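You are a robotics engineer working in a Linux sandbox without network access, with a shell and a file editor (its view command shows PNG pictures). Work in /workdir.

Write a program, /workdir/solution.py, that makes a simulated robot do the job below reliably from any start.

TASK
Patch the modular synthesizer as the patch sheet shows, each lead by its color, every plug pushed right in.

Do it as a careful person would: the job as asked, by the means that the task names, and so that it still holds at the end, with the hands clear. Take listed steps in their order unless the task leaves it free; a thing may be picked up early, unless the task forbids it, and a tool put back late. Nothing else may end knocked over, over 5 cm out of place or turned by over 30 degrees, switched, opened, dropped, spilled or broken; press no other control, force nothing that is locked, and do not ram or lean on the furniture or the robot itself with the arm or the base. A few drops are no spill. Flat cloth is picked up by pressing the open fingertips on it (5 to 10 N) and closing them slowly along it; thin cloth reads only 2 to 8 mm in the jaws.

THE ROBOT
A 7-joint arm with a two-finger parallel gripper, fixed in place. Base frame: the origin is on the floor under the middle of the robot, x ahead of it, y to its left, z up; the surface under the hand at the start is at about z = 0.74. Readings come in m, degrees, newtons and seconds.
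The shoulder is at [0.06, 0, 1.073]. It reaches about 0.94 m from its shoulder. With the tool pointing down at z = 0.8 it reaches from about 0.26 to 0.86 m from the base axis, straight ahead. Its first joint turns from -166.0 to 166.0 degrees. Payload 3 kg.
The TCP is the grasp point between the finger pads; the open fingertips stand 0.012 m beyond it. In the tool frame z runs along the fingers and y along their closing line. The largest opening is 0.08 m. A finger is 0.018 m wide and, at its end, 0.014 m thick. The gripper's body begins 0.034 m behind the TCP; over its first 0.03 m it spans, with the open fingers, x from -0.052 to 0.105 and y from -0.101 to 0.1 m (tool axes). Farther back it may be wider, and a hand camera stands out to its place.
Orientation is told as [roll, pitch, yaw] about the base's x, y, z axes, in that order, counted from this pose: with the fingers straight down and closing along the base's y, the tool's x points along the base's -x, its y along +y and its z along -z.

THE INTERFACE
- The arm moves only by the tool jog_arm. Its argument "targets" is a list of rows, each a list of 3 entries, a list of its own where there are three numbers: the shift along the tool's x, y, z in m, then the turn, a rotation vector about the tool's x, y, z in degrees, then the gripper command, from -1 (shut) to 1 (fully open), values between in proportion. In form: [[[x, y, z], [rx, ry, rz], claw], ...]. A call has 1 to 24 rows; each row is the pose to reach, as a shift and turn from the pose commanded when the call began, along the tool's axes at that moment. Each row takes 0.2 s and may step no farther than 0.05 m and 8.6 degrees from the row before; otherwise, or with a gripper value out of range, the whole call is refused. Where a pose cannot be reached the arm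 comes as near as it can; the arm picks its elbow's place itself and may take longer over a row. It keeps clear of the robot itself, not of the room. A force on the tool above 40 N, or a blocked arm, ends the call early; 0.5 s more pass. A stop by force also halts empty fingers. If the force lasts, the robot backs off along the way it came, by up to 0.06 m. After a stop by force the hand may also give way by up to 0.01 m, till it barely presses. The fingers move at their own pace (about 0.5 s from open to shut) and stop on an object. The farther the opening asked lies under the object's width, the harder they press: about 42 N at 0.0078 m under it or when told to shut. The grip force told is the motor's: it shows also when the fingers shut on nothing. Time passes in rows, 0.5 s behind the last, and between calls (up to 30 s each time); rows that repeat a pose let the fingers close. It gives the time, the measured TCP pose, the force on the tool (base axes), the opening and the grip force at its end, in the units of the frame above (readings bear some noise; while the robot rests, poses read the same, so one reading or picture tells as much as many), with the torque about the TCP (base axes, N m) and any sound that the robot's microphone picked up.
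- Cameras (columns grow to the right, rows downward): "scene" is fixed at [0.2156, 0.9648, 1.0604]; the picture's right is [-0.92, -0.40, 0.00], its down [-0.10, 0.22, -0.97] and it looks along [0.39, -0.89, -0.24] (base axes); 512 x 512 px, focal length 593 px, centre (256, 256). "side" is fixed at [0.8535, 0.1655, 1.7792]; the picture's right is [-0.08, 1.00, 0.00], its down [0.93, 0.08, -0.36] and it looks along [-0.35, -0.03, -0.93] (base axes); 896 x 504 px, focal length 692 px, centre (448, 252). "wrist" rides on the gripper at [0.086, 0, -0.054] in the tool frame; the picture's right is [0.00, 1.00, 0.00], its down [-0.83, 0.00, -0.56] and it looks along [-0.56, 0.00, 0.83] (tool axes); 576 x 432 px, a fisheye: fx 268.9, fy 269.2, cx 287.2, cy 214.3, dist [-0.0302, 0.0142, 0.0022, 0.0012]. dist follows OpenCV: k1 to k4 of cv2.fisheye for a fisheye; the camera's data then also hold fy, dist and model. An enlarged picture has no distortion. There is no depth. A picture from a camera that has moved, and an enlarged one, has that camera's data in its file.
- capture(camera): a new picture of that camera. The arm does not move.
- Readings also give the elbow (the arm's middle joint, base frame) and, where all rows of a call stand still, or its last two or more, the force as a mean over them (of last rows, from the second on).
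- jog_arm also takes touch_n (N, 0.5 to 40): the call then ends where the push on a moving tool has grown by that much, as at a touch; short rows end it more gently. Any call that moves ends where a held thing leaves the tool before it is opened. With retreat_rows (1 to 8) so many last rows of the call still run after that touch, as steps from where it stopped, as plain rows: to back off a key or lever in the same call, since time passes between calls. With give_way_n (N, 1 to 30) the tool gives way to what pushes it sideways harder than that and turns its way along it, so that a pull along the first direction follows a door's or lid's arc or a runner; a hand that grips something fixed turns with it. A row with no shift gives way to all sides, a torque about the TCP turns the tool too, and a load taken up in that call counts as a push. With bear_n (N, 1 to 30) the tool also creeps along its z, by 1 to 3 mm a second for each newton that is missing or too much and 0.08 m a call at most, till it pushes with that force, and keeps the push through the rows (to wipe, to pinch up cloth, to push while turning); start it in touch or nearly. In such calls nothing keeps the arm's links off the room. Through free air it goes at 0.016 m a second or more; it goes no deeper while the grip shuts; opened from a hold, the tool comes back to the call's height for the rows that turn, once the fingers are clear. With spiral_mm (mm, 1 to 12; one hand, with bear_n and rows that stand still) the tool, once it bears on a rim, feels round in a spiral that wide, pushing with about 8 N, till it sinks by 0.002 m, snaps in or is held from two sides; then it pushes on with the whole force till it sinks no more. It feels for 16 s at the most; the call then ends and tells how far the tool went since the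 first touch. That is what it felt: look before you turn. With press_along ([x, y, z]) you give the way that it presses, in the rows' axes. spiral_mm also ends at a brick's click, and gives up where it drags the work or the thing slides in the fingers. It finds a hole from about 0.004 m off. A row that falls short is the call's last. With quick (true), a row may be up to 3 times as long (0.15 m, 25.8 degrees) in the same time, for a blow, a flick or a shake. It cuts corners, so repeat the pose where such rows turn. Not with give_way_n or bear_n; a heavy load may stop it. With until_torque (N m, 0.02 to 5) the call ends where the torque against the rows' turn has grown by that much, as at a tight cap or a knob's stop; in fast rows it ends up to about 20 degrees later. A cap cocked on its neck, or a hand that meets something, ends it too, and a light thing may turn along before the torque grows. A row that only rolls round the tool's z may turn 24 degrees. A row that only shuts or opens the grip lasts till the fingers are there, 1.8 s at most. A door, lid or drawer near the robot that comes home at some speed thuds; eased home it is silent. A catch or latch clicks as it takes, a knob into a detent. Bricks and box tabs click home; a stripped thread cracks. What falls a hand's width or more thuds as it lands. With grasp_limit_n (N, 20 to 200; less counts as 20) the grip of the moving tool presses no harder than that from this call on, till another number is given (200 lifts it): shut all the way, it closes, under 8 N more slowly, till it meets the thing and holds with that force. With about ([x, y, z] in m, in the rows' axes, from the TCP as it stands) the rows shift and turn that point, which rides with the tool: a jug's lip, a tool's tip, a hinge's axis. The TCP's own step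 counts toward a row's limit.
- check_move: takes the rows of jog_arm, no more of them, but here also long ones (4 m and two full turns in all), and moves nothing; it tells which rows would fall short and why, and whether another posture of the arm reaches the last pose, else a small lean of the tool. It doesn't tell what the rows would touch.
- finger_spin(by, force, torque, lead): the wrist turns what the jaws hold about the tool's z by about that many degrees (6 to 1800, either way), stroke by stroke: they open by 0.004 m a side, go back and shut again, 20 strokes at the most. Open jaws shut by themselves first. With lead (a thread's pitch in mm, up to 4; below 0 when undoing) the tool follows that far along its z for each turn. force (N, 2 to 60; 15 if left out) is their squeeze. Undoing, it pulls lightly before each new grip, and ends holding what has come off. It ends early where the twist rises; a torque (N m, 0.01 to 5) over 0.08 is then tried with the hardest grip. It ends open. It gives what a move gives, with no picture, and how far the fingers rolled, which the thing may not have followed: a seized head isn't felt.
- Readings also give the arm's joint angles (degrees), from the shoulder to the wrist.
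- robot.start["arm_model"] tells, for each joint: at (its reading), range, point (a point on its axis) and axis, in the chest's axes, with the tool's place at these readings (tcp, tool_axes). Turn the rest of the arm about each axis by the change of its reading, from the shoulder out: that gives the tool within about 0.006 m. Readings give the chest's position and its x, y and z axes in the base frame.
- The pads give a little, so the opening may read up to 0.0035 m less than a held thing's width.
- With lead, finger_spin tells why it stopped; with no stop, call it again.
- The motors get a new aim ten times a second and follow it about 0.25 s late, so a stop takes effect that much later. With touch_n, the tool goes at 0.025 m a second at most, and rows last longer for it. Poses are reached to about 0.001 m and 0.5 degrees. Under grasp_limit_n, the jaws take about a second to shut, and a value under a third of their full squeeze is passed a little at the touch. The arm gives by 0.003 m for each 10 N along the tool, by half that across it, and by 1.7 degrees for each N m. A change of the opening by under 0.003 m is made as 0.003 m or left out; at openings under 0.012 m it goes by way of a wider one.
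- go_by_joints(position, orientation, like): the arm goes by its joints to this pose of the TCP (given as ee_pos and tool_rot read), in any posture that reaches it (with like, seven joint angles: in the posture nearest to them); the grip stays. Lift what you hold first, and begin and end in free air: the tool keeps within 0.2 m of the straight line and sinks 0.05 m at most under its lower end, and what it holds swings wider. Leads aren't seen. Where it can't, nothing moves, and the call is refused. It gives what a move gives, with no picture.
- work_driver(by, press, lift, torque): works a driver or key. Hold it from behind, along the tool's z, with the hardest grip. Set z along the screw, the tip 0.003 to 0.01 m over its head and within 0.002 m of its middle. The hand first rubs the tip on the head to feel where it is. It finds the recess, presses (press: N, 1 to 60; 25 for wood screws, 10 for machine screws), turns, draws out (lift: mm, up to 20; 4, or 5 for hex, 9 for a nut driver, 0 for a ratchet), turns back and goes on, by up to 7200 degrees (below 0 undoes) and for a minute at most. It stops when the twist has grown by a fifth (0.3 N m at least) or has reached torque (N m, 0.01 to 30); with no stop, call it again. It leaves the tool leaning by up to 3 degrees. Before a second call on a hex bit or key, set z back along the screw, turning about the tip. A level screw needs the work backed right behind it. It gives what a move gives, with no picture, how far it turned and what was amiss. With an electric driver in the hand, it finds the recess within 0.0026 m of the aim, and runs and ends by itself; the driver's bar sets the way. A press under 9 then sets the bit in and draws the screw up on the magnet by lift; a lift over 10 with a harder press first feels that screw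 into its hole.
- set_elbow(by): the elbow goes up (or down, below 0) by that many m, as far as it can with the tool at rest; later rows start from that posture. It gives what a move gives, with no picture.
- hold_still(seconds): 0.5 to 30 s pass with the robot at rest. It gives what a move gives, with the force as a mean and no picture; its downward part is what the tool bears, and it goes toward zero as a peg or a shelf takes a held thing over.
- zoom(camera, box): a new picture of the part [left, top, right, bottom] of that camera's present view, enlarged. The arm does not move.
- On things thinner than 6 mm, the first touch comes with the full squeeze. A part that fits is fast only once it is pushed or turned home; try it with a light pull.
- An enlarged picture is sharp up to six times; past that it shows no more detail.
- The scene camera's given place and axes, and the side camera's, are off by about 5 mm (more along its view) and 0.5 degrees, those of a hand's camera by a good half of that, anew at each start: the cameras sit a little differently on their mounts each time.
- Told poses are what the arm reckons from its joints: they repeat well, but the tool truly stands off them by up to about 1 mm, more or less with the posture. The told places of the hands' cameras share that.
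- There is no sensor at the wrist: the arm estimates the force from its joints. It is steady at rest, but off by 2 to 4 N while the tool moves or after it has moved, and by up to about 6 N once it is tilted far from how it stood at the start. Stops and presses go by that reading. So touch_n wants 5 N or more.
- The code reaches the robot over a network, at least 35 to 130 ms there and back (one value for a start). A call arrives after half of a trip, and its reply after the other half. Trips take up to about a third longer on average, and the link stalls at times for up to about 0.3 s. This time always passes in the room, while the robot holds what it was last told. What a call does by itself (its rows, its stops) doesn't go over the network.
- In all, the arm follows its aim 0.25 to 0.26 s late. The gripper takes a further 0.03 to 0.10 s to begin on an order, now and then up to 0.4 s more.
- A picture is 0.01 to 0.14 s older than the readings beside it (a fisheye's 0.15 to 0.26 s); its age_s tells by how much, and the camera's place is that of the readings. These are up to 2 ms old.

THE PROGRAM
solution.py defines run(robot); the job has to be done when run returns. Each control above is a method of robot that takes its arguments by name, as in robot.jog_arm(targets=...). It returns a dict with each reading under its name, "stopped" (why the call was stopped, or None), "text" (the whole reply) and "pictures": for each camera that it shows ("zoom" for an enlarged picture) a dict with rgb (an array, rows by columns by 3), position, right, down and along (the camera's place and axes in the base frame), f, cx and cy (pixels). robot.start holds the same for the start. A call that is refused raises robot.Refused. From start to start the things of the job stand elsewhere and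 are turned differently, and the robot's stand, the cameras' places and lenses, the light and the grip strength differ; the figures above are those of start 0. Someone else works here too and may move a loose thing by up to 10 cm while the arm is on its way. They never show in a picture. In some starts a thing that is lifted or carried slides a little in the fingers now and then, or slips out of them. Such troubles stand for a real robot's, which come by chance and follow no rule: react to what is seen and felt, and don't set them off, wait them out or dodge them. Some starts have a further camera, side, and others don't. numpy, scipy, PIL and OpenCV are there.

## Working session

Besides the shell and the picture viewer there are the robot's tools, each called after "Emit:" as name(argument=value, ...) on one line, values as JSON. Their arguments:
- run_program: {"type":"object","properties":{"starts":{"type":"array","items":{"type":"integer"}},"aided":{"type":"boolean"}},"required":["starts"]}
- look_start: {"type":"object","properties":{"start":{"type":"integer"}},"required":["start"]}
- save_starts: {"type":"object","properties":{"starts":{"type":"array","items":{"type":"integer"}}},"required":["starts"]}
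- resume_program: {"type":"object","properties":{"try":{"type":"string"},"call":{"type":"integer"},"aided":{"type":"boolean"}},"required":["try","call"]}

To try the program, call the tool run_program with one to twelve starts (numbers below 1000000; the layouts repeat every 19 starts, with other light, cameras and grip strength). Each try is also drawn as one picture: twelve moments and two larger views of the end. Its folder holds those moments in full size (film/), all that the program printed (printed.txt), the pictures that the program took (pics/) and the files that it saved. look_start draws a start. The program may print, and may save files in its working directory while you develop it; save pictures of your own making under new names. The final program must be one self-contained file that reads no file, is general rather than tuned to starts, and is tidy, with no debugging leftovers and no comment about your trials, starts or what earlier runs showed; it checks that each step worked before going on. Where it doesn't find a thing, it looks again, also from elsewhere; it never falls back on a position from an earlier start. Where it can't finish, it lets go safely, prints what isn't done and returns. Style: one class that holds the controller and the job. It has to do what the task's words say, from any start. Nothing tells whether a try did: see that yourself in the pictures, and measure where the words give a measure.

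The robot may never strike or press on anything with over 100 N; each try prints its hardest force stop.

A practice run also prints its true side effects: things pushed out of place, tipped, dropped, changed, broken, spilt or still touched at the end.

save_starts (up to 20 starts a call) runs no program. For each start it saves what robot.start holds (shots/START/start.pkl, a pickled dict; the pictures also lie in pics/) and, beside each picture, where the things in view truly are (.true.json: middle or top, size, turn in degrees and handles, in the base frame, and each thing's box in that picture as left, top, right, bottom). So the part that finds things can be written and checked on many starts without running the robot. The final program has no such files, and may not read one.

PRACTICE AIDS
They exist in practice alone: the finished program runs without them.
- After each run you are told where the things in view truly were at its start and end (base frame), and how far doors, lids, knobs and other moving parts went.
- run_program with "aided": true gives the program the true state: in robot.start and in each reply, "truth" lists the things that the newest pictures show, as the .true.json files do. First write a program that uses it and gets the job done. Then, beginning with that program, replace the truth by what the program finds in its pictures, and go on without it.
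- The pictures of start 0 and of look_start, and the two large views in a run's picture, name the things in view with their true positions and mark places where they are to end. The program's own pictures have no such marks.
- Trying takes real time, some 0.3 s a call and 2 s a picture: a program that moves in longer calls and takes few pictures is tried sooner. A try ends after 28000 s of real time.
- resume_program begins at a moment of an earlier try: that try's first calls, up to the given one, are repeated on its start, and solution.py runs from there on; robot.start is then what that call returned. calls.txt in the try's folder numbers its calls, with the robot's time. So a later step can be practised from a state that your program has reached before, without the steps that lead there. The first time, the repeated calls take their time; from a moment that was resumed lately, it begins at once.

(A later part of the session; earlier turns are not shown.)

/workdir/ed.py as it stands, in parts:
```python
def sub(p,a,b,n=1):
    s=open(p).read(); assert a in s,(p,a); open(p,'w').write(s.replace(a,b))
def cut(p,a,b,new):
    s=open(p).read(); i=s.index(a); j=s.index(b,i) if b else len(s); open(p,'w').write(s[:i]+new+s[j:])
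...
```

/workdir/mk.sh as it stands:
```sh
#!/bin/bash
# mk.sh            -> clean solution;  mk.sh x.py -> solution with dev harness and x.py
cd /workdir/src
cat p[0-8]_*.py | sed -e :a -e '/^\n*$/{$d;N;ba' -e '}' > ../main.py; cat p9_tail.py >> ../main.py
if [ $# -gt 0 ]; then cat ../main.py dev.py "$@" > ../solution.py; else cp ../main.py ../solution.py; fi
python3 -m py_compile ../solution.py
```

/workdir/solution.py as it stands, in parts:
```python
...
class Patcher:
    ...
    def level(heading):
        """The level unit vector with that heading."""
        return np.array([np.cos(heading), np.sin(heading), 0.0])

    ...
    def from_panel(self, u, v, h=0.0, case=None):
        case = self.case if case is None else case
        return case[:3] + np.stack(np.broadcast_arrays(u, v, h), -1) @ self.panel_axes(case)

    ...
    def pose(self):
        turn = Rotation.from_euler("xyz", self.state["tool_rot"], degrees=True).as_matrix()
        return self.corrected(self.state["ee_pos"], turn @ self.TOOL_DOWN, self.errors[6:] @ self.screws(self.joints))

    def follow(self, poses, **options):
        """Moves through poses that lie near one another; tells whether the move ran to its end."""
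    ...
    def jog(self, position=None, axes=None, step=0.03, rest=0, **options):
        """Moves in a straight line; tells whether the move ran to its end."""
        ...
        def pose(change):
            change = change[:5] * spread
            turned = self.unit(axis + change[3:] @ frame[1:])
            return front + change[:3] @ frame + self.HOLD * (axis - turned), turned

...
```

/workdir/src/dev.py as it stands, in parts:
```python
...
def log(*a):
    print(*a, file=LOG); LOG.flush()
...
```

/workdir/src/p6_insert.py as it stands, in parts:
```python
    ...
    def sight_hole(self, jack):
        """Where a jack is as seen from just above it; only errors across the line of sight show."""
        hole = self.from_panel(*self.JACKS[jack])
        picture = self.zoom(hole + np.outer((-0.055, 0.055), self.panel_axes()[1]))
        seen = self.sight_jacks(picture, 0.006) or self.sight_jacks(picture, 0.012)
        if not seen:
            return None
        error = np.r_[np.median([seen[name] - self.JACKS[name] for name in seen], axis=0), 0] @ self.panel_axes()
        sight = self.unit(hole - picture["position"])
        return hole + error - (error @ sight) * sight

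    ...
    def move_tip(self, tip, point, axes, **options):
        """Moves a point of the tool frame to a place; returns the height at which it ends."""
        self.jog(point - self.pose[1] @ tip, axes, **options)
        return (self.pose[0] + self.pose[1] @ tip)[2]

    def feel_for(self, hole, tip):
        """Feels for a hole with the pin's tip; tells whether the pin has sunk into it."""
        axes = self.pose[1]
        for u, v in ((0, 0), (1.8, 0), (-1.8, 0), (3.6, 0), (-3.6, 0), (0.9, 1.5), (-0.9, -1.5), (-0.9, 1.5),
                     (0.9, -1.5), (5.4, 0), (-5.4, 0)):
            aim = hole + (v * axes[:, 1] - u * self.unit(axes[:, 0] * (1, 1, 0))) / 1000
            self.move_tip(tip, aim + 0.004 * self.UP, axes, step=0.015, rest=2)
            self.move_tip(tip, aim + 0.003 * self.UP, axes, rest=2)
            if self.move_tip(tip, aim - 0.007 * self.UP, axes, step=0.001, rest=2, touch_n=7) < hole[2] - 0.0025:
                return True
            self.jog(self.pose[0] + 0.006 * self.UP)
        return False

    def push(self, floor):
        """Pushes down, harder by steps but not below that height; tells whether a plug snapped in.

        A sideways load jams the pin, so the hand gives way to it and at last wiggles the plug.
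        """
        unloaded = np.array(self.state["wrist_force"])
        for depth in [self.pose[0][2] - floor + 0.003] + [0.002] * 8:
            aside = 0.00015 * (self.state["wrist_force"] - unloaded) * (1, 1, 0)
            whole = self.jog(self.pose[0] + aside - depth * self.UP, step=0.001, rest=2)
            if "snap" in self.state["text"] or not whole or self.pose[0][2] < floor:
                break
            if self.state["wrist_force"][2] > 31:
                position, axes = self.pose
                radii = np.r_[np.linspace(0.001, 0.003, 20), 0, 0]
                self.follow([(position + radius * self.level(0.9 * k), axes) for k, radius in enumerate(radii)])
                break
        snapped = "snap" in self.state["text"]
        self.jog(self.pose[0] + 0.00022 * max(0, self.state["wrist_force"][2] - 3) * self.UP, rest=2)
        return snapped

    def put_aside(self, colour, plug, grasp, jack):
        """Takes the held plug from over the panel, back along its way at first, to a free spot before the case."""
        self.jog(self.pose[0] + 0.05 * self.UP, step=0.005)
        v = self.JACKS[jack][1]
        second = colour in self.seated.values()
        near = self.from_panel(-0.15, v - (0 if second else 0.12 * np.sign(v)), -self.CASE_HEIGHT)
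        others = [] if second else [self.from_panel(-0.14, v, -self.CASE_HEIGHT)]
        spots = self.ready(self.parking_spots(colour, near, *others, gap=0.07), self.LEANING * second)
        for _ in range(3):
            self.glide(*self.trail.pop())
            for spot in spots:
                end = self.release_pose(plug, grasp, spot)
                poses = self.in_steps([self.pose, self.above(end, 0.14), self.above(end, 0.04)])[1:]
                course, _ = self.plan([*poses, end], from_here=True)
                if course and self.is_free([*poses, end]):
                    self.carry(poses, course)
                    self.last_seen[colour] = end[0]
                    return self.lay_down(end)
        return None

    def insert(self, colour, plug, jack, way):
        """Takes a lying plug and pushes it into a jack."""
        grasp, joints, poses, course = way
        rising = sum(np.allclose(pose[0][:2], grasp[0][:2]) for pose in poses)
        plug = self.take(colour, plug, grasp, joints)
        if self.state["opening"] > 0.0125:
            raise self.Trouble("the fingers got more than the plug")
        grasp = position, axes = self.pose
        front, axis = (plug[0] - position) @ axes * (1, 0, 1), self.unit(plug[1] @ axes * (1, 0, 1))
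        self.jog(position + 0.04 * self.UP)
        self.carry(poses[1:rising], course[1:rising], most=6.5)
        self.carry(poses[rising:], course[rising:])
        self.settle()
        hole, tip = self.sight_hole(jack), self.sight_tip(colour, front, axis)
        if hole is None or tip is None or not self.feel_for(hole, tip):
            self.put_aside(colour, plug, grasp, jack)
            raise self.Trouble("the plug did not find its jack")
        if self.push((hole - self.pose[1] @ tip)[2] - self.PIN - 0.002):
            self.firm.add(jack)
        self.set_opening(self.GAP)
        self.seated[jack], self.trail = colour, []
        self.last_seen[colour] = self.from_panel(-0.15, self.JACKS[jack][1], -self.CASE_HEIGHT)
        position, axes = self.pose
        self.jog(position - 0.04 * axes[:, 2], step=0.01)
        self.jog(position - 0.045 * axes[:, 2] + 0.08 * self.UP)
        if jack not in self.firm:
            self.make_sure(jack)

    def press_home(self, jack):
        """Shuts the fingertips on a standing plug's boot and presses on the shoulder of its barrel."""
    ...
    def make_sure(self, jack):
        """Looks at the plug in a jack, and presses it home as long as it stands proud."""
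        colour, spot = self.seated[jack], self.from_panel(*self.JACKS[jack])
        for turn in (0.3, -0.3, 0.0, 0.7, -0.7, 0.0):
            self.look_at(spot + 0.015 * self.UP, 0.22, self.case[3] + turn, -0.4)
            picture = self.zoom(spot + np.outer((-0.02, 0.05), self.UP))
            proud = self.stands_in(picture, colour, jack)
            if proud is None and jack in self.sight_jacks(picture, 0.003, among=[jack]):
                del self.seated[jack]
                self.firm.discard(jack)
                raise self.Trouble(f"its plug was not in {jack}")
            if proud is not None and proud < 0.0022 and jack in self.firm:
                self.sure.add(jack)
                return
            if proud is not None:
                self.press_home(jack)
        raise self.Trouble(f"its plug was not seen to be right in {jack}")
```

```bash
cd /workdir; cat > t37.py <<'E'
import glob, re, ast, sys
for d in sorted(glob.glob(sys.argv[1])):
    L=open(d+'/log.txt').read().split('\n')
    for i,l in enumerate(L):
        if l.startswith('sight_tip') and not 'False' in l:
            j=i+1; n=0
            while j<len(L) and L[j].startswith('   ['): n+=1; j+=1
            n=(n+1)//4
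            if L[j].startswith('feel_for') and n>=2:
                g=lambda l: (lambda m: (ast.literal_eval(m.group(1)),ast.literal_eval(m.group(2))))(re.search(r"p(\[.*?\]) r.* F(\[.*?\])",l))
                z0=g(L[i+2])[0][2]-0.003
                zs=[round((g(L[i+3+4*k])[0][2]-z0)*1000,1) for k in range(n)]
                k=j+1; P=[]
                while 'True' in L[j] and not L[k].startswith('push'):
                    p,F=g(L[k]); P.append((round((p[2]-z0)*1000,1),[round(f) for f in F],'S'*('snap' in L[k]))); k+=1
                tk=[x for x in L[:i] if x.startswith('take')][-1]
                print(d[5:],n,re.search(r'tl-?\d+',tk).group(0),zs[:1],zs[-2:],*[f'{a}{b}{c}' for a,b,c in P[:-1]])
E
python3 t37.py 'runs/03[24]_start*'
```

```text
032_start20 2 tl8 [-0.2] [-0.2, -5.1] -8.9[-4, 4, 30] -13.9[-5, 3, 22]S
032_start21 3 tl0 [-1.7] [-0.6, -5.8] -14.6[1, 2, 19]S
032_start22 2 tl5 [-1.1] [-1.1, -4.7] -14.0[0, -3, 19]S
032_start22 11 tl40 [-0.1] [-0.5, -0.5]
032_start23 3 tl0 [-1.5] [-0.3, -7.6] -14.6[-2, 0, 17]S
032_start26 2 tl0 [0.6] [0.6, -3.1] -7.8[-4, 0, 24] -8.1[-5, 0, 28] -12.8[-2, -2, 20]S
032_start26 2 tl0 [0.4] [0.4, -4.0] -7.9[-1, -1, 23] -8.2[-2, -1, 28] -8.4[-2, -1, 32] -13.8[-4, -1, 22]S
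032_start26 2 tl0 [0.8] [0.8, -4.7] -9.0[-3, 0, 20] -9.5[-2, -1, 24] -13.6[-2, -2, 20]S
032_start28 3 tl0 [-1.4] [0.2, -6.3] -14.1[1, 1, 20]S
032_start28 7 tl0 [-1.1] [-0.2, -4.0] -13.2[-3, 1, 16]S
032_start28 3 tl23 [-1.4] [-0.2, -4.4] -14.6[-1, -2, 14]S
032_start29 2 tl0 [-0.9] [-0.9, -5.4] -14.1[-1, -5, 19]S
032_start29 2 tl0 [-1.0] [-1.0, -5.0] -11.5[0, -9, 25] -12.9[0, -6, 25]S
034_start19 10 tl30 [-1.7] [-1.8, -2.9] -6.0[5, -2, 39] -6.1[0, -1, 8]
034_start19 3 tl0 [-2.3] [-0.7, -5.6] -14.9[2, -3, 16]S
034_start27 2 tl0 [-2.2] [-2.2, -6.1] -13.2[1, 1, 16]S
034_start27 2 tl26 [-1.2] [-1.2, -4.9] -13.3[0, 0, 16]S
034_start27 2 tl0 [-1.4] [-1.4, -5.6] -14.3[-1, -3, 16]S
034_start31 2 tl0 [-1.0] [-1.0, -5.1] -8.5[-2, -5, 36] -14.1[-2, -4, 20]S
034_start31 2 tl0 [-1.0] [-1.0, -5.9] -12.8[2, -1, 19] -14.3[1, -2, 20]S
034_start31 2 tl23 [-1.6] [-1.6, -5.4] -14.4[1, 0, 22]S
034_start33 4 tl0 [-0.2] [-0.2, -6.0] -14.3[-1, -3, 20]S
034_start35 2 tl0 [-0.2] [-0.2, -5.7] -13.5[-2, -4, 25]S
034_start37 2 tl0 [-1.5] [-1.5, -5.4] -10.0[0, 0, 20] -12.6[0, -4, 20] -13.9[0, -1, 22]S
034_start37 2 tl0 [0.1] [0.1, -3.5] -8.6[-1, -3, 29] -14.2[0, -2, 18]S
034_start37 2 tl28 [-0.5] [-0.5, -6.1] -13.5[-6, -3, 18]S
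034_start38 2 tl46 [-2.6] [-2.6, -6.0] -15.0[3, 0, 17]S
034_start51 4 tl0 [0.1] [-0.1, -4.1] -9.7[-2, -3, 28] -13.8[-2, -1, 21]S
```

```bash
cd /workdir; cat > e16.py <<'E'
from ed import *
sub(I, '''        axes = self.pose[1]
        for u, v in ((0, 0),''', '''        axes, rim = self.pose[1], hole[2]
        for u, v in ((0, 0),''')
sub(I, '''            if self.move_tip(tip, aim - 0.007 * self.UP, axes, step=0.001, rest=2, touch_n=7) < hole[2] - 0.0025:
                return True
''', '''            height = self.move_tip(tip, aim - 0.007 * self.UP, axes, step=0.001, rest=2, touch_n=7)
            if height < rim - 0.0025:
                return True
            rim = min(rim, height + 0.0007)
''')
cut(I, '    def push(self, floor):', '    def put_aside(', '''    def push(self, floor):
        """Pushes down, harder by steps but not below that height; tells whether a plug snapped in.

        A plug snaps in a little short of its seat, so the push goes on till it is firm. A sideways load
        jams the pin, so the hand gives way to it and at last wiggles the plug.
        """
        unloaded, snapped = np.array(self.state["wrist_force"]), False
        for depth in [self.pose[0][2] - floor + 0.002] + [0.002] * 8:
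            aside = 0.00015 * (self.state["wrist_force"] - unloaded) * (1, 1, 0)
            whole = self.jog(self.pose[0] + aside - depth * self.UP, step=0.001, rest=2)
            snapped |= "snap" in self.state["text"]
            force = self.state["wrist_force"][2]
            if not whole or self.pose[0][2] < floor or snapped and force > 26:
                break
            if force > 31:
                position, axes = self.pose
                radii = np.r_[np.linspace(0.001, 0.003, 20), 0, 0]
                self.follow([(position + radius * self.level(0.9 * k), axes) for k, radius in enumerate(radii)])
                snapped |= "snap" in self.state["text"]
                break
        self.jog(self.pose[0] + 0.00022 * max(0, self.state["wrist_force"][2] - 3) * self.UP, rest=2)
        return snapped

''')
sub(I, "[2] - self.PIN - 0.002):", "[2] - self.PIN - 0.003):")
sub(I, '''self.from_panel(*self.JACKS[jack])
        for turn in (0.3, -0.3, 0.0, 0.7, -0.7, 0.0):''', '''self.from_panel(*self.JACKS[jack])
        allowed = 0.0013
        for turn in (0.3, -0.3, 0.0, 0.7, -0.7, 0.0):''')
sub(I, "proud < 0.0022 and", "proud < allowed and")
sub(I, '''                self.press_home(jack)
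''', '''                self.press_home(jack)
                allowed = min(allowed + 0.0005, 0.0022)
''')
E
cat ed.py; python3 e16.py; grep -n -A3 'def put_aside' src/p6_insert.py; ./mk.sh; awk 'length > 120 {print FILENAME": "FNR": "length}' solution.py; python3 -m pyflakes solution.py 2>&1 | head; wc solution.py
```

```text
def sub(p,a,b,n=1):
    s=open(p).read(); assert a in s,(p,a); open(p,'w').write(s.replace(a,b))
def cut(p,a,b,new):
    s=open(p).read(); i=s.index(a); j=s.index(b,i) if b else len(s); open(p,'w').write(s[:i]+new+s[j:])
H,A,C,S,G,D,I,J=('/workdir/src/'+f+'.py' for f in 'p0_head p1_arm p2_cam p3_synth p4_plug p5_hand p6_insert p7_job'.split())
DEV='/workdir/src/dev.py'
106:    def put_aside(self, colour, plug, grasp, jack):
107-        """Takes the held plug from over the panel, back along its way at first, to a free spot before the case."""
108-        self.jog(self.pose[0] + 0.05 * self.UP, step=0.005)
109-        v = self.JACKS[jack][1]
python3.13: No module named pyflakes
 1606 10249 90203 solution.py
```

```bash
cd /workdir; ./mk.sh x0.py
```

```text
(no output)
```

Emit:
run_program(starts=[39,40,41,42,43,44,45,46,47,48,49,50])

```text
start 39: the program ran to its end; ended at 1392 s after 900 calls; force stops 7, the hardest at 45 N; side effects: none; picture: runs/036_start39/film.png
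truly, at the start (base frame, m): yellow patch lead middle [0.507, -0.213, 0.743]; yellow patch plug middle [0.401, -0.185, 0.746], turned -89.0 degrees; yellow patch plug middle [0.402, -0.223, 0.746], turned -89.0 degrees; green patch lead middle [0.632, 0.409, 0.743]; green patch plug middle [0.527, 0.386, 0.746], turned -68.0 degrees; green patch plug middle [0.541, 0.351, 0.746], turned -68.0 degrees; red patch lead middle [0.559, -0.339, 0.743]; red patch plug middle [0.458, -0.302, 0.746], turned -100.0 degrees; red patch plug middle [0.451, -0.339, 0.746], turned -100.0 degrees; blue patch lead middle [0.556, 0.323, 0.743]; blue patch plug middle [0.448, 0.321, 0.746], turned -79.0 degrees; blue patch plug middle [0.455, 0.283, 0.746], turned -79.0 degrees; purple patch lead middle [0.602, -0.411, 0.743]; purple patch plug middle [0.495, -0.421, 0.746], turned -74.0 degrees; purple patch plug middle [0.505, -0.458, 0.746], turned -74.0 degrees
truly, at the end (base frame, m): yellow patch lead middle [0.614, 0.12, 0.829]; yellow patch plug middle [0.565, 0.183, 0.798], turned 169.0 degrees; yellow patch plug middle [0.556, 0.108, 0.798], turned -111.0 degrees; green patch lead middle [0.571, 0.08, 0.849]; green patch plug middle [0.521, 0.151, 0.798], turned 177.0 degrees; green patch plug middle [0.506, 0.038, 0.798], turned -97.0 degrees; red patch lead middle [0.602, 0.002, 0.841]; red patch plug middle [0.551, 0.07, 0.798], turned 177.0 degrees; red patch plug middle [0.536, -0.043, 0.798], turned -96.0 degrees; blue patch lead middle [0.586, -0.111, 0.825]; blue patch plug middle [0.531, -0.08, 0.799], turned -71.0 degrees; blue patch plug middle [0.527, -0.118, 0.798], turned -29.0 degrees; purple patch lead middle [0.549, -0.073, 0.857]; purple patch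 plug middle [0.501, 0.0, 0.798], turned -159.0 degrees; purple patch plug middle [0.487, -0.113, 0.798], turned -96.0 degrees; modular synthesizer middle [0.544, 0.014, 0.77], turned -97.0 degrees
blue lead: its plug was not seen to be right in FILTER OUT
All leads are patched.

start 40: the program ran to its end; ended at 1613 s after 1151 calls; force stops 1, the hardest at 40 N; side effects: none; picture: runs/036_start40/film.png
truly, at the start (base frame, m): yellow patch lead middle [0.593, 0.234, 0.743]; yellow patch plug middle [0.485, 0.24, 0.746], turned -57.0 degrees; yellow patch plug middle [0.506, 0.208, 0.746], turned -57.0 degrees; green patch lead middle [0.205, 0.673, 0.743]; green patch plug middle [0.1, 0.65, 0.746], turned -68.0 degrees; green patch plug middle [0.114, 0.615, 0.746], turned -68.0 degrees; red patch lead middle [0.758, 0.255, 0.743]; red patch plug middle [0.669, 0.193, 0.746], turned -45.0 degrees; red patch plug middle [0.696, 0.166, 0.746], turned -43.0 degrees; blue patch lead middle [0.412, 0.692, 0.743]; blue patch plug middle [0.309, 0.657, 0.746], turned -61.0 degrees; blue patch plug middle [0.327, 0.624, 0.746], turned -61.0 degrees; purple patch lead middle [0.856, 0.231, 0.743]; purple patch plug middle [0.8, 0.143, 0.746], turned -24.0 degrees; purple patch plug middle [0.829, 0.125, 0.746], turned -20.0 degrees
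truly, at the end (base frame, m): yellow patch lead middle [0.432, 0.512, 0.814]; yellow patch plug middle [0.398, 0.591, 0.798], turned -70.0 degrees; yellow patch plug middle [0.446, 0.532, 0.798], turned -50.0 degrees; green patch lead middle [0.465, 0.528, 0.872]; green patch plug middle [0.391, 0.537, 0.798], turned -52.0 degrees; green patch plug middle [0.462, 0.448, 0.798], turned -6.0 degrees; red patch lead middle [0.536, 0.485, 0.867]; red patch plug middle [0.469, 0.502, 0.798], turned 137.0 degrees; red patch plug middle [0.541, 0.413, 0.798], turned 41.0 degrees; blue patch lead middle [0.617, 0.412, 0.822]; blue patch plug middle [0.565, 0.384, 0.798], turned -44.0 degrees; blue patch plug middle [0.588, 0.354, 0.798], turned 49.0 degrees; purple patch lead middle [0.556, 0.421, 0.855]; purple patch plug middle [0.486, 0.418, 0.798], turned -51.0 degrees; purple patch plug middle [0.557, 0.329, 0.798], turned 9.0 degrees; modular synthesizer middle [0.505, 0.458, 0.77], turned -51.0 degrees
red lead: the plug did not find its jack
All leads are patched.

start 41: the program ran to its end; ended at 1224 s after 888 calls; force stops 0; side effects: none; picture: runs/036_start41/film.png
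truly, at the start (base frame, m): yellow patch lead middle [0.519, 0.175, 0.743]; yellow patch plug middle [0.444, 0.097, 0.746], turned -34.0 degrees; yellow patch plug middle [0.476, 0.075, 0.746], turned -34.0 degrees; green patch lead middle [0.244, 0.665, 0.744]; green patch plug middle [0.135, 0.659, 0.746], turned -78.0 degrees; green patch plug middle [0.145, 0.622, 0.746], turned -75.0 degrees; red patch lead middle [0.698, 0.203, 0.743]; red patch plug middle [0.63, 0.118, 0.746], turned -29.0 degrees; red patch plug middle [0.664, 0.1, 0.746], turned -29.0 degrees; blue patch lead middle [0.222, 0.607, 0.743]; blue patch plug middle [0.152, 0.525, 0.746], turned -32.0 degrees; blue patch plug middle [0.184, 0.504, 0.746], turned -31.0 degrees; purple patch lead middle [0.657, 0.057, 0.743]; purple patch plug middle [0.568, -0.009, 0.746], turned -30.0 degrees; purple patch plug middle [0.601, -0.028, 0.746], turned -30.0 degrees; modular synthesizer middle [0.411, 0.385, 0.77], turned -35.0 degrees
truly, at the end (base frame, m): yellow patch lead middle [0.332, 0.509, 0.83]; yellow patch plug middle [0.332, 0.439, 0.798], turned -23.0 degrees; yellow patch plug middle [0.27, 0.483, 0.798], turned -34.0 degrees; green patch lead middle [0.355, 0.437, 0.86]; green patch plug middle [0.37, 0.362, 0.798], turned -21.0 degrees; green patch plug middle [0.278, 0.428, 0.798], turned 54.0 degrees; red patch lead middle [0.441, 0.436, 0.839]; red patch plug middle [0.363, 0.417, 0.798], turned -35.0 degrees; red patch plug middle [0.455, 0.351, 0.798], turned 26.0 degrees; blue patch lead middle [0.536, 0.371, 0.836]; blue patch plug middle [0.486, 0.328, 0.798], turned -32.0 degrees; blue patch plug middle [0.517, 0.306, 0.798], turned 51.0 degrees; purple patch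 lead middle [0.497, 0.343, 0.838]; purple patch plug middle [0.408, 0.33, 0.795], turned -86.0 degrees; purple patch plug middle [0.494, 0.274, 0.798], turned -51.0 degrees; modular synthesizer middle [0.409, 0.384, 0.77], turned -36.0 degrees
purple lead: its plug was not seen to be right in ENVELOPE OUT
purple lead: its plug was not seen to be right in ENVELOPE OUT
Not done: purple plug in ENVELOPE OUT

start 42: the program ran to its end; ended at 972 s after 716 calls; force stops 0; side effects: none; picture: runs/036_start42/film.png
truly, at the start (base frame, m): yellow patch lead middle [0.595, -0.097, 0.743]; yellow patch plug middle [0.492, -0.063, 0.746], turned -98.0 degrees; yellow patch plug middle [0.487, -0.1, 0.746], turned -98.0 degrees; green patch lead middle [0.472, 0.575, 0.743]; green patch plug middle [0.367, 0.598, 0.746], turned -92.0 degrees; green patch plug middle [0.365, 0.561, 0.746], turned -92.0 degrees; red patch lead middle [0.432, -0.15, 0.743]; red patch plug middle [0.338, -0.096, 0.746], turned -110.0 degrees; red patch plug middle [0.325, -0.131, 0.746], turned -110.0 degrees; blue patch lead middle [0.445, 0.346, 0.743]; blue patch plug middle [0.347, 0.391, 0.746], turned -105.0 degrees; blue patch plug middle [0.337, 0.354, 0.746], turned -105.0 degrees; purple patch lead middle [0.5, -0.246, 0.743]; purple patch plug middle [0.394, -0.263, 0.746], turned -71.0 degrees; purple patch plug middle [0.406, -0.299, 0.746], turned -71.0 degrees; modular synthesizer middle [0.542, 0.184, 0.77], turned -107.0 degrees
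truly, at the end (base frame, m): yellow patch lead middle [0.629, 0.284, 0.831]; yellow patch plug middle [0.589, 0.35, 0.798], turned 138.0 degrees; yellow patch plug middle [0.568, 0.277, 0.798], turned -108.0 degrees; green patch lead middle [0.578, 0.252, 0.864]; green patch plug middle [0.54, 0.325, 0.798], turned -136.0 degrees; green patch plug middle [0.507, 0.216, 0.798], turned -106.0 degrees; red patch lead middle [0.594, 0.183, 0.829]; red patch plug middle [0.557, 0.24, 0.798], turned -106.0 degrees; red patch plug middle [0.524, 0.131, 0.798], turned 24.0 degrees; blue patch lead middle [0.569, 0.059, 0.841]; blue patch plug middle [0.513, 0.095, 0.798], turned -154.0 degrees; blue patch plug middle [0.502, 0.058, 0.798], turned -109.0 degrees; purple patch lead middle [0.536, 0.099, 0.85]; purple patch plug middle [0.497, 0.179, 0.798], turned -160.0 degrees; purple patch plug middle [0.464, 0.07, 0.798], turned -132.0 degrees; modular synthesizer middle [0.54, 0.186, 0.77], turned -107.0 degrees
All leads are patched.

start 43: the program ran to its end; ended at 1143 s after 858 calls; force stops 0; side effects: none; picture: runs/036_start43/film.png
truly, at the start (base frame, m): yellow patch lead middle [0.466, 0.159, 0.743]; yellow patch plug middle [0.371, 0.107, 0.746], turned -51.0 degrees; yellow patch plug middle [0.395, 0.077, 0.746], turned -51.0 degrees; green patch lead middle [0.107, 0.693, 0.744]; green patch plug middle [0.009, 0.646, 0.746], turned -54.0 degrees; green patch plug middle [0.035, 0.614, 0.746], turned -56.0 degrees; red patch lead middle [0.616, 0.215, 0.743]; red patch plug middle [0.53, 0.15, 0.746], turned -43.0 degrees; red patch plug middle [0.558, 0.124, 0.746], turned -43.0 degrees; blue patch lead middle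 [0.064, 0.6, 0.743]; blue patch plug middle [-0.016, 0.527, 0.746], turned -37.0 degrees; blue patch plug middle [0.013, 0.503, 0.746], turned -37.0 degrees; purple patch lead middle [0.662, 0.156, 0.743]; purple patch plug middle [0.585, 0.081, 0.746], turned -36.0 degrees; purple patch plug middle [0.615, 0.059, 0.746], turned -36.0 degrees
truly, at the end (base frame, m): yellow patch lead middle [0.195, 0.546, 0.84]; yellow patch plug middle [0.135, 0.512, 0.798], turned -31.0 degrees; yellow patch plug middle [0.199, 0.471, 0.798], turned 53.0 degrees; green patch lead middle [0.219, 0.481, 0.857]; green patch plug middle [0.145, 0.458, 0.798], turned -33.0 degrees; green patch plug middle [0.241, 0.396, 0.798], turned 23.0 degrees; red patch lead middle [0.309, 0.47, 0.858]; red patch plug middle [0.231, 0.45, 0.798], turned -32.0 degrees; red patch plug middle [0.326, 0.389, 0.798], turned 10.0 degrees; blue patch lead middle [0.394, 0.413, 0.826]; blue patch plug middle [0.358, 0.368, 0.798], turned -20.0 degrees; blue patch plug middle [0.39, 0.347, 0.798], turned 111.0 degrees; purple patch lead middle [0.336, 0.379, 0.877]; purple patch plug middle [0.273, 0.376, 0.798], turned 84.0 degrees; purple patch plug middle [0.369, 0.314, 0.798], turned 72.0 degrees; modular synthesizer middle [0.279, 0.42, 0.77], turned -33.0 degrees
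purple lead: the arm could not follow the way
All leads are patched.

start 44: the program ran to its end; ended at 961 s after 681 calls; force stops 0; side effects: none; picture: runs/036_start44/film.png
truly, at the start (base frame, m): yellow patch lead middle [0.561, 0.149, 0.743]; yellow patch plug middle [0.455, 0.122, 0.746], turned -67.0 degrees; yellow patch plug middle [0.473, 0.089, 0.746], turned -66.0 degrees; green patch lead middle [0.124, 0.727, 0.743]; green patch plug middle [0.051, 0.647, 0.746], turned -32.0 degrees; green patch plug middle [0.083, 0.626, 0.746], turned -32.0 degrees; red patch lead middle [0.659, 0.178, 0.744]; red patch plug middle [0.583, 0.101, 0.746], turned -33.0 degrees; red patch plug middle [0.617, 0.078, 0.746], turned -33.0 degrees; blue patch lead middle [0.191, 0.517, 0.743]; blue patch plug middle [0.117, 0.437, 0.746], turned -33.0 degrees; blue patch plug middle [0.149, 0.417, 0.746], turned -33.0 degrees; purple patch lead middle [0.701, 0.075, 0.743]; purple patch plug middle [0.649, -0.019, 0.746], turned -19.0 degrees; purple patch plug middle [0.685, -0.032, 0.746], turned -19.0 degrees; modular synthesizer middle [0.407, 0.411, 0.77], turned -39.0 degrees
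truly, at the end (base frame, m): yellow patch lead middle [0.343, 0.53, 0.823]; yellow patch plug middle [0.27, 0.516, 0.798], turned -158.0 degrees; yellow patch plug middle [0.33, 0.469, 0.798], turned -29.0 degrees; green patch lead middle [0.361, 0.467, 0.853]; green patch plug middle [0.275, 0.461, 0.798], turned -88.0 degrees; green patch plug middle [0.365, 0.39, 0.798], turned -13.0 degrees; red patch lead middle [0.445, 0.454, 0.837]; red patch plug middle [0.36, 0.445, 0.798], turned -98.0 degrees; red patch plug middle [0.449, 0.375, 0.798], turned -38.0 degrees; blue patch lead middle [0.525, 0.392, 0.83]; blue patch plug middle [0.479, 0.351, 0.798], turned -35.0 degrees; blue patch plug middle [0.509, 0.327, 0.798], turned 56.0 degrees; purple patch lead middle [0.479, 0.372, 0.862]; purple patch plug middle [0.395, 0.367, 0.798], turned -104.0 degrees; purple patch plug middle [0.484, 0.296, 0.798], turned -37.0 degrees; modular synthesizer middle [0.404, 0.41, 0.77], turned -38.0 degrees
All leads are patched.

start 45: the program ran to its end; ended at 1047 s after 776 calls; force stops 0; side effects: none; picture: runs/036_start45/film.png
truly, at the start (base frame, m): yellow patch lead middle [0.671, -0.224, 0.743]; yellow patch plug middle [0.563, -0.22, 0.746], turned -82.0 degrees; yellow patch plug middle [0.568, -0.257, 0.746], turned -82.0 degrees; green patch lead middle [0.722, 0.382, 0.743]; green patch plug middle [0.616, 0.401, 0.746], turned -90.0 degrees; green patch plug middle [0.616, 0.363, 0.746], turned -90.0 degrees; red patch lead middle [0.67, -0.292, 0.743]; red patch plug middle [0.562, -0.296, 0.746], turned -78.0 degrees; red patch plug middle [0.57, -0.333, 0.746], turned -78.0 degrees; blue patch lead middle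 [0.668, 0.278, 0.743]; blue patch plug middle [0.568, 0.235, 0.746], turned -57.0 degrees; blue patch plug middle [0.588, 0.203, 0.746], turned -57.0 degrees; purple patch lead middle [0.785, -0.372, 0.743]; purple patch plug middle [0.68, -0.398, 0.746], turned -66.0 degrees; purple patch plug middle [0.696, -0.433, 0.746], turned -66.0 degrees
truly, at the end (base frame, m): yellow patch lead middle [0.839, 0.147, 0.842]; yellow patch plug middle [0.776, 0.188, 0.798], turned -135.0 degrees; yellow patch plug middle [0.777, 0.112, 0.798], turned -89.0 degrees; green patch lead middle [0.795, 0.084, 0.857]; green patch plug middle [0.736, 0.149, 0.798], turned -167.0 degrees; green patch plug middle [0.739, 0.035, 0.798], turned -89.0 degrees; red patch lead middle [0.839, 0.014, 0.84]; red patch plug middle [0.778, 0.074, 0.798], turned -159.0 degrees; red patch plug middle [0.78, -0.04, 0.798], turned -89.0 degrees; blue patch lead middle [0.84, -0.084, 0.827]; blue patch plug middle [0.781, -0.078, 0.798], turned -85.0 degrees; blue patch plug middle [0.781, -0.116, 0.798], turned 11.0 degrees; purple patch lead middle [0.783, -0.072, 0.849]; purple patch plug middle [0.741, -0.117, 0.798], turned -88.0 degrees; purple patch plug middle [0.739, -0.003, 0.798], turned 118.0 degrees; modular synthesizer middle [0.779, 0.017, 0.77], turned -89.0 degrees
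All leads are patched.

start 46: the program ran to its end; ended at 1040 s after 764 calls; force stops 0; side effects: none; picture: runs/036_start46/film.png
truly, at the start (base frame, m): yellow patch lead middle [0.455, 0.324, 0.743]; yellow patch plug middle [0.385, 0.241, 0.746], turned -30.0 degrees; yellow patch plug middle [0.418, 0.222, 0.746], turned -30.0 degrees; green patch lead middle [0.021, 0.753, 0.743]; green patch plug middle [-0.034, 0.66, 0.746], turned -21.0 degrees; green patch plug middle [0.002, 0.646, 0.746], turned -21.0 degrees; red patch lead middle [0.542, 0.143, 0.743]; red patch plug middle [0.445, 0.095, 0.746], turned -54.0 degrees; red patch plug middle [0.467, 0.064, 0.746], turned -54.0 degrees; blue patch lead middle [0.091, 0.626, 0.743]; blue patch plug middle [0.042, 0.529, 0.746], turned -17.0 degrees; blue patch plug middle [0.079, 0.518, 0.746], turned -17.0 degrees; purple patch lead middle [0.723, 0.143, 0.743]; purple patch plug middle [0.617, 0.123, 0.746], turned -69.0 degrees; purple patch plug middle [0.63, 0.088, 0.746], turned -69.0 degrees; modular synthesizer middle [0.376, 0.479, 0.77], turned -42.0 degrees
truly, at the end (base frame, m): yellow patch lead middle [0.316, 0.636, 0.853]; yellow patch plug middle [0.247, 0.615, 0.798], turned -38.0 degrees; yellow patch plug middle [0.304, 0.564, 0.798], turned 11.0 degrees; green patch lead middle [0.334, 0.559, 0.856]; green patch plug middle [0.249, 0.56, 0.798], turned -120.0 degrees; green patch plug middle [0.334, 0.484, 0.798], turned -17.0 degrees; red patch lead middle [0.411, 0.549, 0.838]; red patch plug middle [0.333, 0.539, 0.798], turned -40.0 degrees; red patch plug middle [0.418, 0.463, 0.798], turned 30.0 degrees; blue patch lead middle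 [0.49, 0.477, 0.827]; blue patch plug middle [0.446, 0.438, 0.798], turned -39.0 degrees; blue patch plug middle [0.474, 0.412, 0.798], turned 51.0 degrees; purple patch lead middle [0.441, 0.47, 0.848]; purple patch plug middle [0.363, 0.458, 0.798], turned -29.0 degrees; purple patch plug middle [0.448, 0.382, 0.798], turned 17.0 degrees; modular synthesizer middle [0.375, 0.501, 0.77], turned -42.0 degrees
All leads are patched.

start 47: the program ran to its end; ended at 1561 s after 1167 calls; force stops 0; side effects: none; picture: runs/036_start47/film.png
truly, at the start (base frame, m): yellow patch lead middle [0.597, 0.228, 0.743]; yellow patch plug middle [0.518, 0.154, 0.746], turned -37.0 degrees; yellow patch plug middle [0.548, 0.132, 0.746], turned -37.0 degrees; green patch lead middle [0.193, 0.668, 0.744]; green patch plug middle [0.086, 0.648, 0.746], turned -71.0 degrees; green patch plug middle [0.101, 0.614, 0.746], turned -69.0 degrees; red patch lead middle [0.766, 0.178, 0.744]; red patch plug middle [0.658, 0.178, 0.746], turned -80.0 degrees; red patch plug middle [0.664, 0.141, 0.746], turned -77.0 degrees; blue patch lead middle [0.251, 0.66, 0.744]; blue patch plug middle [0.18, 0.578, 0.746], turned -32.0 degrees; blue patch plug middle [0.207, 0.561, 0.746], turned -33.0 degrees; purple patch lead middle [0.73, 0.119, 0.743]; purple patch plug middle [0.644, 0.053, 0.746], turned -43.0 degrees; purple patch plug middle [0.673, 0.028, 0.746], turned -43.0 degrees; modular synthesizer middle [0.412, 0.414, 0.77], turned -61.0 degrees
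truly, at the end (base frame, m): yellow patch lead middle [0.404, 0.559, 0.85]; yellow patch plug middle [0.331, 0.564, 0.798], turned -107.0 degrees; yellow patch plug middle [0.367, 0.497, 0.798], turned -52.0 degrees; green patch lead middle [0.381, 0.48, 0.864]; green patch plug middle [0.314, 0.512, 0.798], turned 146.0 degrees; green patch plug middle [0.368, 0.412, 0.798], turned 81.0 degrees; red patch lead middle [0.467, 0.427, 0.827]; red patch plug middle [0.385, 0.464, 0.798], turned -160.0 degrees; red patch plug middle [0.439, 0.364, 0.798], turned -84.0 degrees; blue patch lead middle [0.509, 0.356, 0.827]; blue patch plug middle [0.458, 0.33, 0.798], turned -52.0 degrees; blue patch plug middle [0.476, 0.297, 0.798], turned 52.0 degrees; purple patch lead middle [0.465, 0.345, 0.858]; purple patch plug middle [0.386, 0.378, 0.798], turned 172.0 degrees; purple patch plug middle [0.441, 0.278, 0.798], turned -60.0 degrees; modular synthesizer middle [0.412, 0.414, 0.77], turned -62.0 degrees
green lead: the plug did not find its jack
All leads are patched.

start 48: the program ran to its end; ended at 1027 s after 734 calls; force stops 0; side effects: none; picture: runs/036_start48/film.png
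truly, at the start (base frame, m): yellow patch lead middle [0.461, 0.369, 0.743]; yellow patch plug middle [0.358, 0.337, 0.746], turned -63.0 degrees; yellow patch plug middle [0.375, 0.303, 0.746], turned -63.0 degrees; green patch lead middle [0.049, 0.76, 0.743]; green patch plug middle [-0.061, 0.757, 0.746], turned -80.0 degrees; green patch plug middle [-0.05, 0.721, 0.746], turned -77.0 degrees; red patch lead middle [0.502, 0.288, 0.743]; red patch plug middle [0.397, 0.26, 0.746], turned -65.0 degrees; red patch plug middle [0.413, 0.226, 0.746], turned -65.0 degrees; blue patch lead middle [0.128, 0.714, 0.743]; blue patch plug middle [0.036, 0.655, 0.746], turned -51.0 degrees; blue patch plug middle [0.059, 0.632, 0.746], turned -47.0 degrees; purple patch lead middle [0.596, 0.203, 0.743]; purple patch plug middle [0.488, 0.204, 0.746], turned -80.0 degrees; purple patch plug middle [0.494, 0.167, 0.746], turned -80.0 degrees
truly, at the end (base frame, m): yellow patch lead middle [0.304, 0.721, 0.837]; yellow patch plug middle [0.23, 0.718, 0.798], turned -139.0 degrees; yellow patch plug middle [0.275, 0.657, 0.798], turned -56.0 degrees; green patch lead middle [0.292, 0.659, 0.852]; green patch plug middle [0.22, 0.664, 0.798], turned -54.0 degrees; green patch plug middle [0.287, 0.572, 0.798], turned 53.0 degrees; red patch lead middle [0.38, 0.6, 0.827]; red patch plug middle [0.297, 0.626, 0.798], turned 173.0 degrees; red patch plug middle [0.364, 0.534, 0.798], turned -54.0 degrees; blue patch lead middle [0.447, 0.528, 0.838]; blue patch plug middle [0.387, 0.503, 0.798], turned -50.0 degrees; blue patch plug middle [0.409, 0.472, 0.798], turned 12.0 degrees; purple patch lead middle [0.387, 0.534, 0.856]; purple patch plug middle [0.309,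 0.541, 0.798], turned -53.0 degrees; purple patch plug middle [0.377, 0.449, 0.798], turned 21.0 degrees; modular synthesizer middle [0.331, 0.58, 0.77], turned -54.0 degrees
All leads are patched.

start 49: the program ran to its end; ended at 1247 s after 934 calls; force stops 0; side effects: none; picture: runs/036_start49/film.png
truly, at the start (base frame, m): yellow patch lead middle [0.674, 0.4, 0.743]; yellow patch plug middle [0.61, 0.313, 0.746], turned -27.0 degrees; yellow patch plug middle [0.644, 0.296, 0.746], turned -27.0 degrees; green patch lead middle [0.282, 0.741, 0.743]; green patch plug middle [0.174, 0.74, 0.746], turned -80.0 degrees; green patch plug middle [0.181, 0.703, 0.746], turned -80.0 degrees; red patch lead middle [0.664, 0.225, 0.743]; red patch plug middle [0.556, 0.215, 0.746], turned -75.0 degrees; red patch plug middle [0.566, 0.179, 0.746], turned -75.0 degrees; blue patch lead middle [0.326, 0.633, 0.743]; blue patch plug middle [0.23, 0.582, 0.746], turned -52.0 degrees; blue patch plug middle [0.253, 0.552, 0.746], turned -52.0 degrees; purple patch lead middle [0.71, 0.133, 0.743]; purple patch plug middle [0.602, 0.128, 0.746], turned -78.0 degrees; purple patch plug middle [0.61, 0.091, 0.746], turned -78.0 degrees
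truly, at the end (base frame, m): yellow patch lead middle [0.466, 0.686, 0.837]; yellow patch plug middle [0.393, 0.68, 0.798], turned -129.0 degrees; yellow patch plug middle [0.439, 0.62, 0.798], turned -54.0 degrees; green patch lead middle [0.471, 0.602, 0.849]; green patch plug middle [0.384, 0.625, 0.798], turned -142.0 degrees; green patch plug middle [0.454, 0.535, 0.798], turned -53.0 degrees; red patch lead middle [0.545, 0.567, 0.829]; red patch plug middle [0.462, 0.589, 0.798], turned 173.0 degrees; red patch plug middle [0.532, 0.499, 0.798], turned -52.0 degrees; blue patch lead middle [0.613, 0.495, 0.832]; blue patch plug middle [0.555, 0.469, 0.798], turned -47.0 degrees; blue patch plug middle [0.578, 0.439, 0.798], turned 26.0 degrees; purple patch lead middle [0.555, 0.5, 0.853]; purple patch plug middle [0.477, 0.505, 0.798], turned -49.0 degrees; purple patch plug middle [0.546, 0.414, 0.798], turned 6.0 degrees; modular synthesizer middle [0.497, 0.544, 0.77], turned -53.0 degrees
All leads are patched.

start 50: the program ran to its end; ended at 1288 s after 912 calls; force stops 0; side effects: none; picture: runs/036_start50/film.png
truly, at the start (base frame, m): yellow patch lead middle [0.692, 0.234, 0.743]; yellow patch plug middle [0.59, 0.2, 0.746], turned -62.0 degrees; yellow patch plug middle [0.607, 0.167, 0.746], turned -62.0 degrees; green patch lead middle [0.159, 0.773, 0.743]; green patch plug middle [0.109, 0.678, 0.746], turned -18.0 degrees; green patch plug middle [0.145, 0.666, 0.746], turned -18.0 degrees; red patch lead middle [0.768, 0.196, 0.743]; red patch plug middle [0.669, 0.151, 0.746], turned -55.0 degrees; red patch plug middle [0.692, 0.12, 0.746], turned -56.0 degrees; blue patch lead middle [0.251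, 0.508, 0.743]; blue patch plug middle [0.183, 0.424, 0.746], turned -29.0 degrees; blue patch plug middle [0.216, 0.405, 0.746], turned -29.0 degrees; purple patch lead middle [0.687, 0.102, 0.743]; purple patch plug middle [0.604, 0.033, 0.746], turned -40.0 degrees; purple patch plug middle [0.633, 0.008, 0.746], turned -40.0 degrees; modular synthesizer middle [0.418, 0.422, 0.77], turned -52.0 degrees
truly, at the end (base frame, m): yellow patch lead middle [0.4, 0.57, 0.84]; yellow patch plug middle [0.325, 0.563, 0.798], turned -121.0 degrees; yellow patch plug middle [0.372, 0.503, 0.798], turned -52.0 degrees; green patch lead middle [0.404, 0.488, 0.852]; green patch plug middle [0.317, 0.508, 0.798], turned -146.0 degrees; green patch plug middle [0.387, 0.419, 0.798], turned -52.0 degrees; red patch lead middle [0.479, 0.462, 0.836]; red patch plug middle [0.395, 0.473, 0.798], turned -152.0 degrees; red patch plug middle [0.466, 0.384, 0.798], turned -43.0 degrees; blue patch lead middle [0.539, 0.39, 0.846]; blue patch plug middle [0.489, 0.354, 0.798], turned -75.0 degrees; blue patch plug middle [0.512, 0.324, 0.798], turned -58.0 degrees; purple patch lead middle [0.495, 0.365, 0.858]; purple patch plug middle [0.411, 0.389, 0.798], turned -143.0 degrees; purple patch plug middle [0.481, 0.299, 0.798], turned -52.0 degrees; modular synthesizer middle [0.43, 0.428, 0.77], turned -52.0 degrees
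All leads are patched.
```

```bash
cd /workdir; L=$(grep -n "^sight_hole ('ENVELOPE OUT'" runs/036_start41/log.txt | head -1 | cut -d: -f1); sed -n "$((L-14)),$((L+50))p" runs/036_start41/log.txt | sed 's/ q\[[^]]*\]//' | cut -c1-150; ls runs/036_start41/film
```

```text
   [737] zoom
   [738] jog t1007.1 p[0.4434, 0.2053, 0.7945] r[0.0, 5.5, 59.6] F[0.7, -1.0, -0.9] op0.0228 
   [739] jog t1009.9 p[0.4434, 0.2065, 0.7694] r[0.0, 5.6, 59.6] F[1.1, 0.0, -0.5] op0.0228 
reach_down (True, 0.023) 
   [740] zoom
   [741] jog t1011.4 p[0.4434, 0.2065, 0.7695] r[0.0, 5.5, 59.6] F[1.1, 0.1, -0.5] op0.0112 
take ('purple', [0, 5, 6], '[-119, -130, -26] hd5 tl40', '') 
   [742] jog t1012.3 p[0.4438, 0.206, 0.8092] r[0.0, 5.7, 59.6] F[4.3, 0.4, -4.0] op0.0109 
   [743] jog t1015.3 p[0.4433, 0.2057, 0.8702] r[0.0, 5.2, 59.7] F[2.0, -0.7, -1.3] op0.0109 
   [744] go_ t1016.6 p[0.4462, 0.2563, 0.9184] r[-0.7, -20.0, 57.3] F[1.3, -1.5, -1.5] op0.0109 
   [745] go_ t1019.9 p[0.448, 0.305, 0.9672] r[-0.2, -45.2, 54.3] F[1.6, -0.5, -0.2] op0.0109 
   [746] go_ t1021.3 p[0.4662, 0.3292, 0.9172] r[-0.3, -45.2, 54.3] F[0.3, -0.4, 0.1] op0.0109 
   [747] go_ t1022.5 p[0.3958, 0.3301, 0.8555] r[0.1, -45.3, 54.4] F[0.0, -1.5, 0.1] op0.0105 
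   [749] zoom
sight_hole ('ENVELOPE OUT', [-0.3, 1.6, -0.7]) 
   [750] zoom
sight_tip True 
   [751] jog t1025.5 p[0.3954, 0.3321, 0.8239] r[0.1, -45.3, 54.4] F[0.4, -1.8, 0.6] op0.0105 
   [752] jog t1026.7 p[0.3949, 0.3311, 0.8228] r[0.1, -45.3, 54.4] F[0.3, -1.5, 0.9] op0.0105 
   [753] jog t1029.0 p[0.3948, 0.331, 0.8172] r[0.1, -45.3, 54.4] F[0.4, -1.0, 0.9] op0.0105 stopped in row 9: the force on the tool changed by as muc
feel_for (True, [0, -45, 0]) 
   [754] jog t1033.2 p[0.3964, 0.3354, 0.8069] r[0.3, -45.9, 54.3] F[5.0, 6.9, 19.3] op0.0109 
   [755] jog t1034.8 p[0.3965, 0.3358, 0.8052] r[0.3, -45.7, 54.3] F[4.5, 5.9, 18.6] op0.0109 
   [756] jog t1036.3 p[0.397, 0.3367, 0.8026] r[0.3, -45.7, 54.3] F[4.5, 5.6, 18.4] op0.0109 
   [757] jog t1037.5 p[0.3962, 0.3355, 0.8026] r[0.2, -45.4, 54.3] F[1.6, 2.5, 7.7] op0.0105 
push False 
   [758] jog t1039.3 p[0.3959, 0.3352, 0.8026] r[0.1, -45.2, 54.4] F[0.0, 0.7, 0.1] op0.0228 
   [759] jog t1040.8 p[0.3795, 0.3112, 0.8284] r[0.1, -45.2, 54.4] F[1.4, 0.9, -0.6] op0.0228 
   [760] jog t1042.3 p[0.3769, 0.309, 0.9146] r[-0.2, -45.2, 54.1] F[1.1, 0.2, 0.9] op0.0228 
   [761] go_ t1045.2 p[0.3945, 0.3117, 0.9773] r[1.3, -51.4, 63.8] F[-0.2, -0.6, -1.6] op0.0228 
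   [762] go_ t1047.7 p[0.375, 0.2584, 0.906] r[0.1, -23.2, 71.3] F[2.4, 0.2, 0.0] op0.0228 
   [764] zoom
stands_in (('purple', 'ENVELOPE OUT'), None) 
   [765] go_ t1051.3 p[0.3338, 0.2881, 0.9061] r[0.1, -22.7, 36.9] F[0.0, 0.2, -0.8] op0.0228 
   [767] zoom
stands_in (('purple', 'ENVELOPE OUT'), -2.04) 
   [768] jog t1053.8 p[0.3343, 0.2883, 0.9059] r[0.2, -22.7, 36.9] F[0.3, -0.4, -0.8] op0.0228 
   [769] go_ t1056.0 p[0.4169, 0.3382, 0.9387] r[5.7, -31.0, 46.0] F[0.8, -1.5, -0.5] op0.0228 
   [770] go_ t1058.2 p[0.3832, 0.3129, 0.9045] r[0.0, -8.7, 54.0] F[1.2, 0.8, -0.9] op0.0228 
   [771] jog t1062.4 p[0.4007, 0.3372, 0.8353] r[0.0, -8.7, 54.4] F[1.6, -0.7, 0.7] op0.0228 
   [772] jog t1063.8 p[0.4007, 0.3372, 0.8353] r[0.0, -8.7, 54.4] F[1.5, -0.6, 0.8] op0.0 
   [773] jog t1065.1 p[0.4007, 0.3372, 0.8353] r[0.0, -8.7, 54.4] F[1.6, -0.7, 0.8] op0.0231 
   [774] jog t1066.9 p[0.3844, 0.3133, 0.9046] r[0.1, -8.4, 54.4] F[1.5, 0.1, -2.8] op0.0231 
press_home  
   [775] go_ t1069.3 p[0.3523, 0.2702, 0.9067] r[0.2, -22.9, 54.0] F[1.3, 0.6, -0.5] op0.0231 
   [777] zoom
stands_in (('purple', 'ENVELOPE OUT'), None) 
   [778] go_ t1072.2 p[0.4084, 0.2543, 0.9059] r[-0.1, -22.8, 94.6] F[0.9, 0.2, -1.1] op0.0231 
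   [780] zoom
stands_in (('purple', 'ENVELOPE OUT'), None) 
   [781] go_ t1076.1 p[0.3947, 0.2653, 0.9354] r[0.1, -7.1, 67.5] F[0.9, -0.7, -1.0] op0.0231 
   [782] go_ t1078.5 p[0.37, 0.2902, 0.9455] r[-8.1, -11.3, 40.5] F[1.0, -0.4, -0.7] op0.0231 
   [783] go_ t1080.8 p[0.3198, 0.3184, 0.9059] r[-0.1, -22.9, 14.3] F[1.3, -0.2, 0.9] op0.0231 
   [785] zoom
stands_in (('purple', 'ENVELOPE OUT'), None) 
   [786] go_ t1083.1 p[0.3202, 0.3182, 0.9198] r[-0.2, -22.9, 14.4] F[0.9, -0.3, -1.5] op0.0231 
   [787] go_ t1085.2 p[0.3524, 0.2697, 0.9202] r[0.1, -22.9, 54.1] F[1.2, 0.3, -0.7] op0.0231 
   [788] go_ t1086.3 p[0.3529, 0.2704, 0.9061] r[0.0, -22.8, 54.1] F[1.0, -0.8, 0.2] op0.0231 
   [790] zoom
stands_in (('purple', 'ENVELOPE OUT'), None) 
finish_lead TROUBLE its plug was not seen to be right in ENVELOPE OUT
   [791] jog t1088.8 p[0.353, 0.2704, 0.9062] r[0.0, -22.9, 54.1] F[1.0, -0.9, 0.2] op0.0231 
   [792] jog t1089.5 p[0.353, 0.2704, 0.9062] r[0.0, -22.9, 54.1] F[1.0, -0.8, 0.2] op0.0231 
   [793] jog t1091.1 p[0.353, 0.2704, 0.9061] r[0.0, -22.9, 54.1] F[1.1, -0.9, 0.2] op0.0799 
   [794] go_ t1093.2 p[0.4834, 0.3372, 0.982] r[-24.3, -26.9, 52.1] F[-0.1, -0.1, -1.4] op0.0799 
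00_0s.png
01_52s.png
02_87s.png
03_143s.png
04_200s.png
05_307s.png
06_423s.png
07_614s.png
08_719s.png
09_888s.png
10_1039s.png
11_1224s.png
```

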